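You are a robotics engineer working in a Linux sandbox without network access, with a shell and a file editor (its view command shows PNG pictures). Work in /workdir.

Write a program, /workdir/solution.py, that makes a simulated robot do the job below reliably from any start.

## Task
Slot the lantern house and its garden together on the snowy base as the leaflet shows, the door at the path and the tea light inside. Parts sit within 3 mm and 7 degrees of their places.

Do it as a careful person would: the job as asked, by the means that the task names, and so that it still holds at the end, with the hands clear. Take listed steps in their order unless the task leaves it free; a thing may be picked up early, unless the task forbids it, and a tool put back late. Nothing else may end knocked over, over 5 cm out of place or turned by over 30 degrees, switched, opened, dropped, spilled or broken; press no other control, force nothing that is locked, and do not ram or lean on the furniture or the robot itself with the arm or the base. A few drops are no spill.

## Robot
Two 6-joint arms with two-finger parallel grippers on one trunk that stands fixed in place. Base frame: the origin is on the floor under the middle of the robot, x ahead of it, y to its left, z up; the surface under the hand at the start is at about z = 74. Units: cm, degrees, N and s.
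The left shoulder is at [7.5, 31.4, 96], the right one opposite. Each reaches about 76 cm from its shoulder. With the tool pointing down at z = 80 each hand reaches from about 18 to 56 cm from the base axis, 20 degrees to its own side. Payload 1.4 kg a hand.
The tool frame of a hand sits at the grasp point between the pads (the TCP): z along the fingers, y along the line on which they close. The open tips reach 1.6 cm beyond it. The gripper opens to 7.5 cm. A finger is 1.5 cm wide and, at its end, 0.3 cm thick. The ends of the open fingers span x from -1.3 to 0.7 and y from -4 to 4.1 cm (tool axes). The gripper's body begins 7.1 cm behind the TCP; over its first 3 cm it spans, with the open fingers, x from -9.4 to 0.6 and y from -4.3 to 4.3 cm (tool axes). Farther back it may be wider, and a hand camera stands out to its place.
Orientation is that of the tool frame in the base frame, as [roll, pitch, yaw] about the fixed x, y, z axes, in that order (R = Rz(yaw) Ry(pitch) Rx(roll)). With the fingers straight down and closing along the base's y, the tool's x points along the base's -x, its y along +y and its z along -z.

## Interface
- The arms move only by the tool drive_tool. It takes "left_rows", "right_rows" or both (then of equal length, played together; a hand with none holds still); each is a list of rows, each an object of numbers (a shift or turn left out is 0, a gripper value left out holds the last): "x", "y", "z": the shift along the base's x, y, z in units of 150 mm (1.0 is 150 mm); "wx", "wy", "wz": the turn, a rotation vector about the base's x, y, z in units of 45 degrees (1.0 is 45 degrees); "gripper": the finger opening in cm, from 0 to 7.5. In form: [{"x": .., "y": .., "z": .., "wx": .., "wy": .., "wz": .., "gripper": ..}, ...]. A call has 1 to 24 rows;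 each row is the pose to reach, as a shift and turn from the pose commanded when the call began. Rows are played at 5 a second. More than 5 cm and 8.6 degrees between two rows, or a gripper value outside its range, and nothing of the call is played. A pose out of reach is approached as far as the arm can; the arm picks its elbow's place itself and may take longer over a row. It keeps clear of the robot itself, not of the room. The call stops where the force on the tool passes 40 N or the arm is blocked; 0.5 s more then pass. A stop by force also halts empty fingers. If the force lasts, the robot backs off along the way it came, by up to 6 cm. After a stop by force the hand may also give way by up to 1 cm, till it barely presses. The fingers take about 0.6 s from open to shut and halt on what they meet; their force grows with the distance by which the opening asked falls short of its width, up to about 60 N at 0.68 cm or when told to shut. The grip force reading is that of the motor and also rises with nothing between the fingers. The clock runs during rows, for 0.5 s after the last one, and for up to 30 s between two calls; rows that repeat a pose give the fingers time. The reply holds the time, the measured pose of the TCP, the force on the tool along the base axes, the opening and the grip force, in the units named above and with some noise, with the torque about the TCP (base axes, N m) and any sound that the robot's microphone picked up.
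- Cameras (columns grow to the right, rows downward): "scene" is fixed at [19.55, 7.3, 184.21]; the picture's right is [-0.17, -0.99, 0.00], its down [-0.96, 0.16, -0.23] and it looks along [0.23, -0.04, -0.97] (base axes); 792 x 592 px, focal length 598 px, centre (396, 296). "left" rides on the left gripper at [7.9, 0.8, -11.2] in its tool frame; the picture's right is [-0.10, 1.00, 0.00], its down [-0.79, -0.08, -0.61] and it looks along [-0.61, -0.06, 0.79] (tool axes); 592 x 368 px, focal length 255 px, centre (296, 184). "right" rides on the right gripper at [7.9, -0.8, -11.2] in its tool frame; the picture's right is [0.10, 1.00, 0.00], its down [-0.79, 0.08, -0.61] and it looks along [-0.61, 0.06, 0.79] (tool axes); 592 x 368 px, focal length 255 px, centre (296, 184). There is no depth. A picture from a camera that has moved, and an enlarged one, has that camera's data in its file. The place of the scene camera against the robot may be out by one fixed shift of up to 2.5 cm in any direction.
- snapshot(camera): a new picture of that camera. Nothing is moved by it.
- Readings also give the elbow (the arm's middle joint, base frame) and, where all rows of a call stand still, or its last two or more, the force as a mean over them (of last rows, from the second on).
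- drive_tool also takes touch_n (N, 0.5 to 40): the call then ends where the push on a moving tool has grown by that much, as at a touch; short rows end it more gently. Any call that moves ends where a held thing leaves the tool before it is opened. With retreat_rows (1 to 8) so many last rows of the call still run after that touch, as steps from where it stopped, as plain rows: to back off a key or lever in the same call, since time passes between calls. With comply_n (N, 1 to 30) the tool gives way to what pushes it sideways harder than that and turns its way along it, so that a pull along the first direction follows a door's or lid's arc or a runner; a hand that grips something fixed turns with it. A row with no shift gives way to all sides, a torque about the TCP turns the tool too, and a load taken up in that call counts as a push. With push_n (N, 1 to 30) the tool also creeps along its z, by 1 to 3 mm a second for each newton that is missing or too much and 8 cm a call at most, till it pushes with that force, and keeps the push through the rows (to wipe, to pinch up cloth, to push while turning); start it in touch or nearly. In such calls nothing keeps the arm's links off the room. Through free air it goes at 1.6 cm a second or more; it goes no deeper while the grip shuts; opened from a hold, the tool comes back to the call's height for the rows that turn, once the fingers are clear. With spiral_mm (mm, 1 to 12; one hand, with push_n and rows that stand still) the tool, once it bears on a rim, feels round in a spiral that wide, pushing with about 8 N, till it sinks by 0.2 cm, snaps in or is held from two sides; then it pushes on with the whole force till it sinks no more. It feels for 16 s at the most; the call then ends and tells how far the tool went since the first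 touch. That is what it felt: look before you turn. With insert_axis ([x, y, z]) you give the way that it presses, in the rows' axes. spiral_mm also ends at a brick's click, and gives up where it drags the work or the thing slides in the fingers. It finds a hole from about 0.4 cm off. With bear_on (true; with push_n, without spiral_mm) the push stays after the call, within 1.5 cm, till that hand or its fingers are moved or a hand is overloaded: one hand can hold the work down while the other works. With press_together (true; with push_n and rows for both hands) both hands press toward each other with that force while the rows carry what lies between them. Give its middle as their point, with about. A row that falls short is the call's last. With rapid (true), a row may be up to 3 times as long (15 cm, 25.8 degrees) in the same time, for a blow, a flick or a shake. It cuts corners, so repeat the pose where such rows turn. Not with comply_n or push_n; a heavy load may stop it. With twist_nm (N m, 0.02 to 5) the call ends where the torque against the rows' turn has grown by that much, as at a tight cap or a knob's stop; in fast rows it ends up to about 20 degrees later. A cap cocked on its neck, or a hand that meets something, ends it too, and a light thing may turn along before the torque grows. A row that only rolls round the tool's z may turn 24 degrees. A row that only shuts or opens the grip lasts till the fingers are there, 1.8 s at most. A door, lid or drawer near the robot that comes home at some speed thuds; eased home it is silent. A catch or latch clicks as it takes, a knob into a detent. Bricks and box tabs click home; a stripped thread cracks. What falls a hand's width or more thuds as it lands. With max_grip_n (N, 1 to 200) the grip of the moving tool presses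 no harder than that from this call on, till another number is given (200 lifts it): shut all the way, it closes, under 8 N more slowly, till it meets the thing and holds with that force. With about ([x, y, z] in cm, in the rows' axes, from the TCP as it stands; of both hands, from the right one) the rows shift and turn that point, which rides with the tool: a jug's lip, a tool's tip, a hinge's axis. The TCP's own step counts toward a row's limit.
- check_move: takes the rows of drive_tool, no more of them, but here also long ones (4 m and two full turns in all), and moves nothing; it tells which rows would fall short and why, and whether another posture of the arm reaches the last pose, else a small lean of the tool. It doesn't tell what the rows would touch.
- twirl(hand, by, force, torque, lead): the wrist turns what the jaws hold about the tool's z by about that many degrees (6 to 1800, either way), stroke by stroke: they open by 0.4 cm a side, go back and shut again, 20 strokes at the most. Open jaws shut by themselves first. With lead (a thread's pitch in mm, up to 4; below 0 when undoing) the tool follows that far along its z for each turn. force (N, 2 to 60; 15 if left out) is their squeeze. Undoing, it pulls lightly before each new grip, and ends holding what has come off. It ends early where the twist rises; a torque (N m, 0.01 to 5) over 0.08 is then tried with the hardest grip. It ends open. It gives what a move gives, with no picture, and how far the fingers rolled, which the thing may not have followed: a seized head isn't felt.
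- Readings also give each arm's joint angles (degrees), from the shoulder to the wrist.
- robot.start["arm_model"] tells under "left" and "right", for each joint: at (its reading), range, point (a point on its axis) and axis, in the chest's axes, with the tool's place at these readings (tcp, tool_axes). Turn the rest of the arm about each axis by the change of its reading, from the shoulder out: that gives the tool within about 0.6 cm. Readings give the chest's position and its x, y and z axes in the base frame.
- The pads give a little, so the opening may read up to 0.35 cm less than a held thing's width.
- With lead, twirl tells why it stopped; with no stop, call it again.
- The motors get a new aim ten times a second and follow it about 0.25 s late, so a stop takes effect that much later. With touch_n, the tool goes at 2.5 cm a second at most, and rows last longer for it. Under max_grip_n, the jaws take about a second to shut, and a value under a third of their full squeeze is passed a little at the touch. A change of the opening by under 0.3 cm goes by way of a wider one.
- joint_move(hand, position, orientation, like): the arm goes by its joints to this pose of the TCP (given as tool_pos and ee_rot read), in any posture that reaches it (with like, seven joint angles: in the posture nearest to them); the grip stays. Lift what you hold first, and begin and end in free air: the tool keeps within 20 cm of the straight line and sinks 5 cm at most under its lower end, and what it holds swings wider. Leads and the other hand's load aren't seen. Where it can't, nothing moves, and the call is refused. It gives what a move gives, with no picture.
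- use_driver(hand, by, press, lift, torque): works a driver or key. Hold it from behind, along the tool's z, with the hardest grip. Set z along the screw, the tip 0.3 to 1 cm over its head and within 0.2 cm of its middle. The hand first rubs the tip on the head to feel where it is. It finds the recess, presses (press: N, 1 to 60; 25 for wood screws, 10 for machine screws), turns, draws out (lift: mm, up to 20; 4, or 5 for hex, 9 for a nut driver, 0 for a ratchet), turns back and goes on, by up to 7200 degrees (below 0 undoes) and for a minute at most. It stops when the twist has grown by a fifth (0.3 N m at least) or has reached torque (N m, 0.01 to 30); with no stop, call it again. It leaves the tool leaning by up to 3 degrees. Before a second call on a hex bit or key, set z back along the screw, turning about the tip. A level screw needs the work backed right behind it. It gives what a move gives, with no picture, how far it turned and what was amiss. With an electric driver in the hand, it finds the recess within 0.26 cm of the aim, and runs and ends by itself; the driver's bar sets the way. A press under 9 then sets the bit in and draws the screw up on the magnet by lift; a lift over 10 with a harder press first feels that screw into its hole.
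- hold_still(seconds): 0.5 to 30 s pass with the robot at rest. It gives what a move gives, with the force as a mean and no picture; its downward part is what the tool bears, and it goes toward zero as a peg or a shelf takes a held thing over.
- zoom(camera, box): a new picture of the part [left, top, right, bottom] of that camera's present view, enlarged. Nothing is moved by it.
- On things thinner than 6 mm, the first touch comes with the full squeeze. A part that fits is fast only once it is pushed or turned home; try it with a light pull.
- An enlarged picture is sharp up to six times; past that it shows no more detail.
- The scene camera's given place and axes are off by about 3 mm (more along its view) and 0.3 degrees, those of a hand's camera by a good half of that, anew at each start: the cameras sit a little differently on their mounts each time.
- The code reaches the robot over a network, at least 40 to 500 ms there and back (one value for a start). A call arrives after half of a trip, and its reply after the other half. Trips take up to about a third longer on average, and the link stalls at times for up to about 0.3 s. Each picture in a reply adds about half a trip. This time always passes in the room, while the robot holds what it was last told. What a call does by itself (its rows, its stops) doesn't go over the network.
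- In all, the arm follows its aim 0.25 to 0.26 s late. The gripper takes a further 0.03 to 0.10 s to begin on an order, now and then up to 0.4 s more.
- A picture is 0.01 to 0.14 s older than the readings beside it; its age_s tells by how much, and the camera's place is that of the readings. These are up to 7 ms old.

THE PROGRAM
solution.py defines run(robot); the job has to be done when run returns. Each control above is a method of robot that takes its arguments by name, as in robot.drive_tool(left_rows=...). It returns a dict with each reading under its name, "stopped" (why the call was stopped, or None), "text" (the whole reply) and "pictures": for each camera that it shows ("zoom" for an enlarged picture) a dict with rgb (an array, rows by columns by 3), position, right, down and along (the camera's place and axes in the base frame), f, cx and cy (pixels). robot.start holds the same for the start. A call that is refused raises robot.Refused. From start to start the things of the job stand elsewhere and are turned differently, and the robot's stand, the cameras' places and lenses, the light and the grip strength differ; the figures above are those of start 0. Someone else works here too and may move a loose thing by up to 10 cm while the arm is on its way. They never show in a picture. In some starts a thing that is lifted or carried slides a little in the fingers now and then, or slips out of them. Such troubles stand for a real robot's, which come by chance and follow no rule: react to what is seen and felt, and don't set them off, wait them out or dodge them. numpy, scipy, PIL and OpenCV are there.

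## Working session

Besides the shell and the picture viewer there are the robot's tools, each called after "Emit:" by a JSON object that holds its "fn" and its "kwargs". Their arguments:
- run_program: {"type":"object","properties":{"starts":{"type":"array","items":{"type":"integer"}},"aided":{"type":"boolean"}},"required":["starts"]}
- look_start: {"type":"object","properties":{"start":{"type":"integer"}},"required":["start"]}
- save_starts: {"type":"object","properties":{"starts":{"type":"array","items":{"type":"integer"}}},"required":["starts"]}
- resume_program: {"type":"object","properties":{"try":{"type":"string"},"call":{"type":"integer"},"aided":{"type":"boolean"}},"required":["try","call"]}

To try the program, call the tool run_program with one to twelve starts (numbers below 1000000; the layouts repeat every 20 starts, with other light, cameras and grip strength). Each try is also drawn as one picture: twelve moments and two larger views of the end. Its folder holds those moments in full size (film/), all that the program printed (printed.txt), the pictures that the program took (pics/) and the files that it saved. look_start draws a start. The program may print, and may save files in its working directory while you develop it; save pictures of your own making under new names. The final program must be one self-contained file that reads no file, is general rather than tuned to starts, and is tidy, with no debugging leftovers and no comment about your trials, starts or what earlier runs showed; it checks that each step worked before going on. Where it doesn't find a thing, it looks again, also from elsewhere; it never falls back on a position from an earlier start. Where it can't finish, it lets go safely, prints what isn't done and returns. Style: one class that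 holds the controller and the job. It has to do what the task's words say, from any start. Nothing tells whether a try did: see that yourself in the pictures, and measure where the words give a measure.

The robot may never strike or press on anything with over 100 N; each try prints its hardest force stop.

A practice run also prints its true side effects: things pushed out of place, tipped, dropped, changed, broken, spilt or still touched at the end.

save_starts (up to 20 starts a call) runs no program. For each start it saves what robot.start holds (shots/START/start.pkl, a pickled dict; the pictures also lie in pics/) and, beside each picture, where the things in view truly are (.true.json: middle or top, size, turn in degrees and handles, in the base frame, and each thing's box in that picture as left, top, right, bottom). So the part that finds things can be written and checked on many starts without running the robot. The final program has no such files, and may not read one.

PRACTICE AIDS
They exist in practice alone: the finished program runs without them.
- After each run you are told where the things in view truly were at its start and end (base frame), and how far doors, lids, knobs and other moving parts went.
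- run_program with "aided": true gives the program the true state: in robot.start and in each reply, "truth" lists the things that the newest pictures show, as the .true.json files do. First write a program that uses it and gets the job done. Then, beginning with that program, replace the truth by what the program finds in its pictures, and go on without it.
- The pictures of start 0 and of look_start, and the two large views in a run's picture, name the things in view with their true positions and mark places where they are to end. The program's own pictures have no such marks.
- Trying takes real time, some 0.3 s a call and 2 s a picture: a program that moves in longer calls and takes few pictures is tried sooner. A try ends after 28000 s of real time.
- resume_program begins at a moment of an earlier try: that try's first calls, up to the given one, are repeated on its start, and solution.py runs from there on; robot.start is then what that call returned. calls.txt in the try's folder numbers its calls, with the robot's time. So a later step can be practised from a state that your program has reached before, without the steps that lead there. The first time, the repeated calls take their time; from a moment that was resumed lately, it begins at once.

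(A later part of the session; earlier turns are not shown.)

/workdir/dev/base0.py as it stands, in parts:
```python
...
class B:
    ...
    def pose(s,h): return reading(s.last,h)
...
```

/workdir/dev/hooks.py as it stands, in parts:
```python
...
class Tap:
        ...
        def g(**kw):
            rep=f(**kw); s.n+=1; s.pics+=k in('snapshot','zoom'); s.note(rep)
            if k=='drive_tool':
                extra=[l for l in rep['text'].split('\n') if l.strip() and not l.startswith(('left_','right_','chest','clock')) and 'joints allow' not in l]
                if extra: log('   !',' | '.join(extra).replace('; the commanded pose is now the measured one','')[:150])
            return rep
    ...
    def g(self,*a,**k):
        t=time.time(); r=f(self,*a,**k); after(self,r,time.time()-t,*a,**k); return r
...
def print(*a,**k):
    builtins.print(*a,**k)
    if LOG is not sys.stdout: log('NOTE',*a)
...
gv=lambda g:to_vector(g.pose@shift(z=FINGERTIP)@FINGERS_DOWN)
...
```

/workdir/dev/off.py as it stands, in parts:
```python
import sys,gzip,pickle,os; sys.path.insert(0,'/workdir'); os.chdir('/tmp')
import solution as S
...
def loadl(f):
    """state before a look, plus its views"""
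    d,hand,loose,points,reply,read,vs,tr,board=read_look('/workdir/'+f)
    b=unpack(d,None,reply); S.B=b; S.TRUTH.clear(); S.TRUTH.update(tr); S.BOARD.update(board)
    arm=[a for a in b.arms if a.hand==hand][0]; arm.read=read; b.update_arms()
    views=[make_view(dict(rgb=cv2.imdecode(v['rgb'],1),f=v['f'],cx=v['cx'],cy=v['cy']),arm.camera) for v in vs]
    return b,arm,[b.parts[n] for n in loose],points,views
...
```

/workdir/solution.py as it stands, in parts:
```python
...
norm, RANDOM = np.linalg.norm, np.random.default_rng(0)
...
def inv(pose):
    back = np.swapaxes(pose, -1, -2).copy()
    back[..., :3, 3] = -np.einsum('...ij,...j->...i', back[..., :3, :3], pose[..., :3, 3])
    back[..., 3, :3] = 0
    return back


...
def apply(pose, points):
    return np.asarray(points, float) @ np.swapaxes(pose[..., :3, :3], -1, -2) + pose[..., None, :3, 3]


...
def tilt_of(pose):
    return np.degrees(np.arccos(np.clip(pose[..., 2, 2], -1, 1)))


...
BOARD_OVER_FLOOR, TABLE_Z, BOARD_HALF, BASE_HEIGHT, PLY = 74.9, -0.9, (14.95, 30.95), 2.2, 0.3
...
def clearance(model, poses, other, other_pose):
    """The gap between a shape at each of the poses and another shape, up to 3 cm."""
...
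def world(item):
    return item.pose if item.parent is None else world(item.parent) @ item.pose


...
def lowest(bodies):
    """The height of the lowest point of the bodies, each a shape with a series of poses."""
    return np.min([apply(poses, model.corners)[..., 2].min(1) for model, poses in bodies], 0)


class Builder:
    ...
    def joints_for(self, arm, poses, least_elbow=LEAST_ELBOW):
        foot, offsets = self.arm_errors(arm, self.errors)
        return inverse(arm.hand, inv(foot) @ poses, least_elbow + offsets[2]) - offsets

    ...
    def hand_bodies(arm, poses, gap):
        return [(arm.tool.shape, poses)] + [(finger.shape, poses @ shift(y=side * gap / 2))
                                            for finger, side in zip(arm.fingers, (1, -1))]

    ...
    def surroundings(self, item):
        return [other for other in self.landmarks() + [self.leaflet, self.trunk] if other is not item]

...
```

```bash
cd /workdir && python3 - <<'EOF'
import glob,cv2,numpy as np
fs=sorted(glob.glob('runs/046_start271/film/*.png'))
ims=[]
for f in fs[4:7]+fs[-1:]:
    im=cv2.imread(f); im=cv2.resize(im,(660,494)); cv2.putText(im,'271 '+f.split('/')[-1],(5,20),0,0.6,(0,255,255),2); ims.append(im)
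cv2.imwrite('/tmp/lights046.png',np.vstack([np.hstack(ims[:2]),np.hstack(ims[2:])]))
EOF
```

```text
(no output)
```

View /tmp/lights046.png

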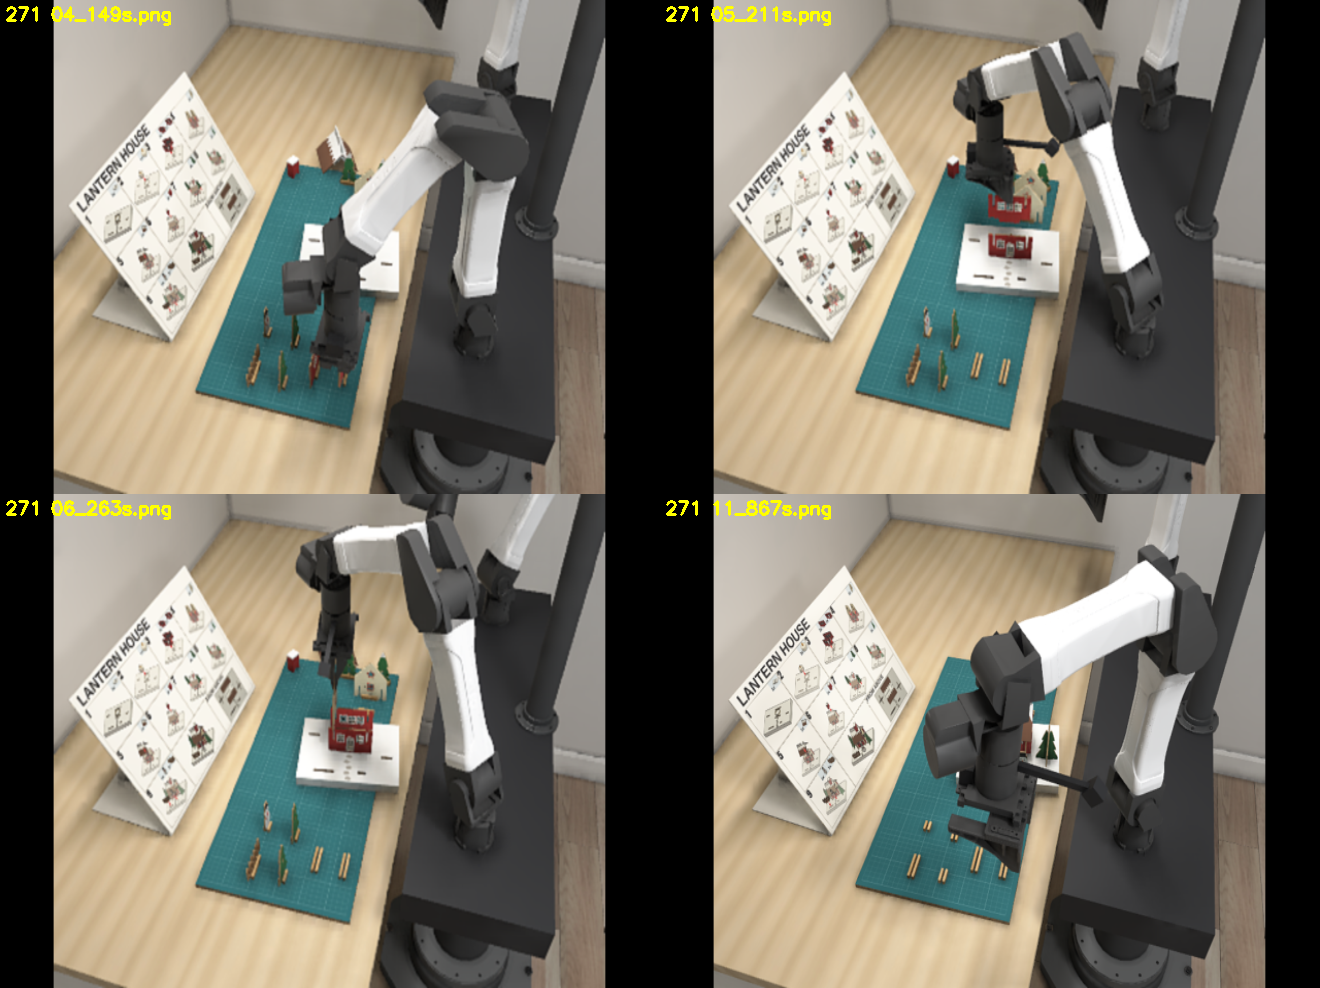

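```bash
cd /workdir && python3 - <<'EOF'
import glob,cv2,numpy as np,re
def near(run,t):
    n=0
    for l in open(f'runs/{run}/calls.txt'):
        p=l.split()
        if len(p)>3 and p[0].isdigit() and float(p[1])<=t: n=int(p[0])
    return n
def grab(f):
    im=cv2.resize(cv2.imread(f),(500,312)); cv2.putText(im,f[9:].replace('/pics',''),(5,20),0,0.55,(0,255,255),2); return im
rows=[]
for run,ts in (('046_start271',(135,222,275)),('045_start262',(305,385,450))):
    zs=sorted(glob.glob(f'runs/{run}/pics/*_zoom.png')); num=np.array([int(re.findall(r'(\d+)_zoom',z)[0]) for z in zs])
    rows.append(np.hstack([grab(zs[abs(num-near(run,t)).argmin()]) for t in ts]))
rows.append(np.hstack([grab('runs/043_start212/pics/'+n) for n in ('371_right.png','375_right.png','376_zoom.png')]))
cv2.imwrite('/tmp/hand046.png',np.vstack(rows))
EOF
cp solution.py /tmp/solution_clean.py; mkdir -p /tmp/devsol && cat src/[a-g]_*.py dev/hooks.py > /tmp/devsol/solution.py && sed "s#sys.path.insert(0,'/workdir')#sys.path.insert(0,'/tmp/devsol')#" dev/off.py > /tmp/devsol/off.py && cd /tmp/devsol && OMP_NUM_THREADS=1 python3 - <<'EOF'
from off import *
for f in ('l385','l408'):
    b,arm,loose,points,views=loadl(f'runs/043_start212/{f}.pk')
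    it=b.parts['chimney']; g=it.grasps
    z=3.35 if f=='l385' else 2.3
    i=np.argmin([norm(gv(x)-[0,0,z,-36.72,-36.72,-84.46]) for x in g]); pick=(world(it)@g.pose[i])[None]
    print(f,'tilt',180-tilt_of(pick),'joints',b.joints_for(arm,pick),apply(inv(b.trunk.pose)@pick[0],[(0,0,0),(0,0,-10)]))
    for k,body in enumerate(b.hand_bodies(arm,pick,g.opening[i])):
        print(k,'table',lowest([body])-TABLE_Z,{o.name:round(float(clearance(body[0],body[1],o.shape,world(o))[0]),2) for o in b.surroundings(it)+[it] if clearance(body[0],body[1],o.shape,world(o))[0]<3})
EOF
```

```text
l385 tilt [42.83] joints [[-45.69  39.98 136.93  31.75  58.22  41.41]] [[ 23.59 -31.71  76.32]
 [ 22.81 -38.47  83.66]]
0 table [0.69] {'trunk': 0.95}
1 table [0.76] {'chimney': 0.9}
2 table [0.75] {'trunk': 1.51, 'chimney': 0.9}
l408 tilt [42.74] joints [[-43.4   38.99 138.81  29.47  57.27  43.65]] [[ 23.68 -30.7   76.39]
 [ 22.91 -37.44  83.73]]
0 table [0.78] {'trunk': 0.96}
1 table [0.82] {'chimney': 0.92}
2 table [0.82] {'trunk': 1.6, 'chimney': 0.92}
```

View /tmp/hand046.png

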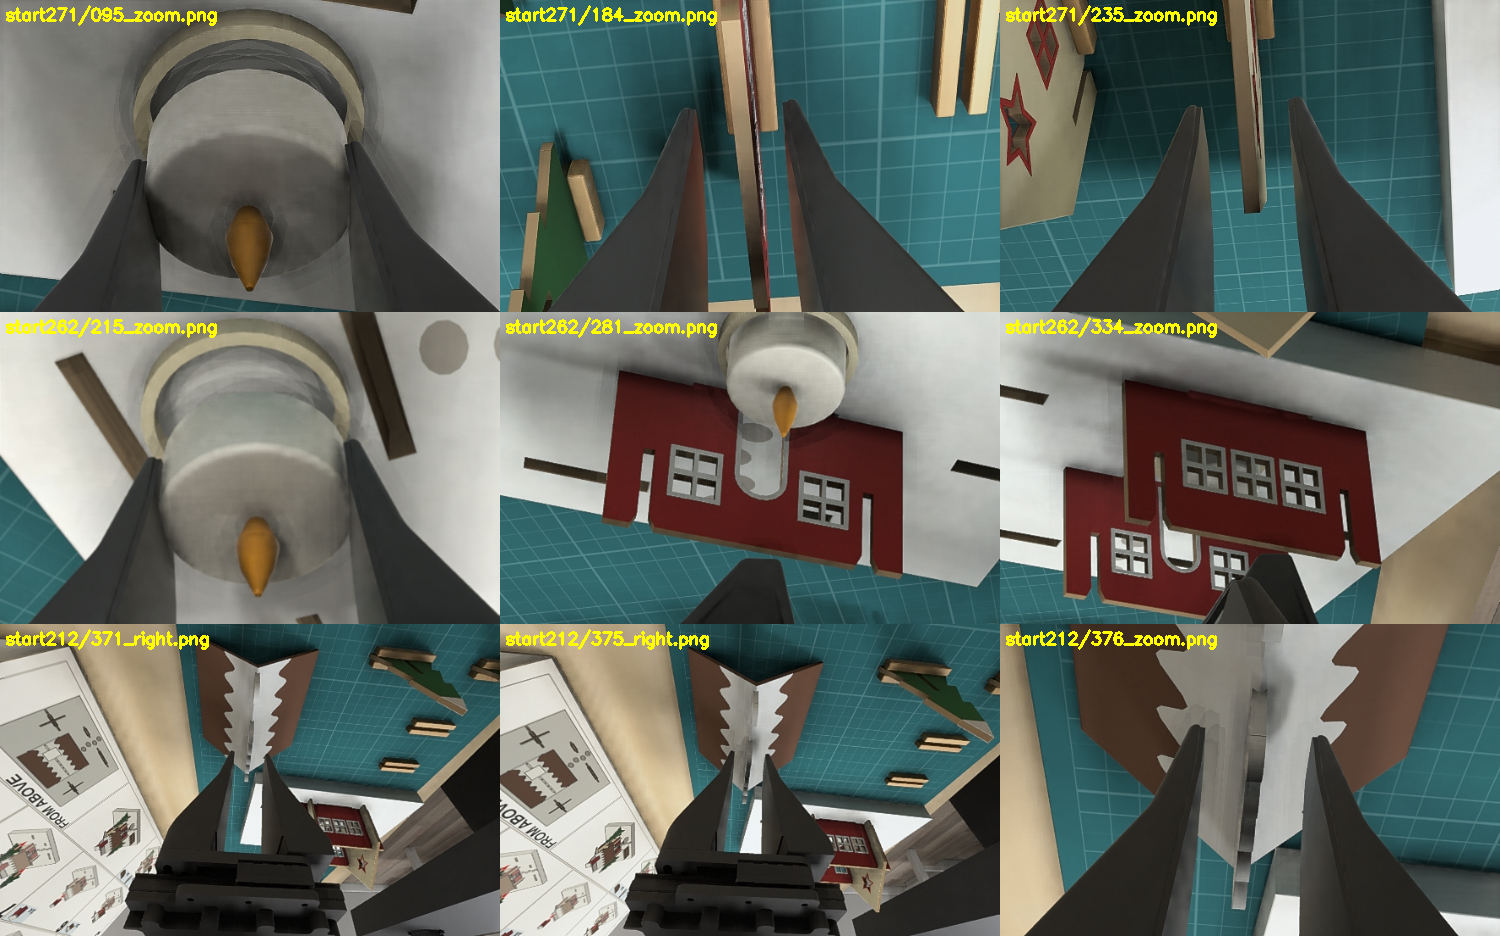

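```bash
cd /workdir && cat src_v13/[a-g]_*.py | cmp - solution.py && echo "identical to the tested file"; grep -c "^class " solution.py; grep -n -i -E "open\(|pickle|truth|imwrite|debug|todo|runs/|start [0-9]" solution.py; grep -n "print(" solution.py
```

```text
identical to the tested file
1
2288:                print(f'{trouble}; looking round')
2299:                print(trouble)
2307:        print(f'Stopping: {trouble}')
2310:    print('Not in place: ' + ', '.join(undone) if undone else 'The lantern house and its garden are built.')
```

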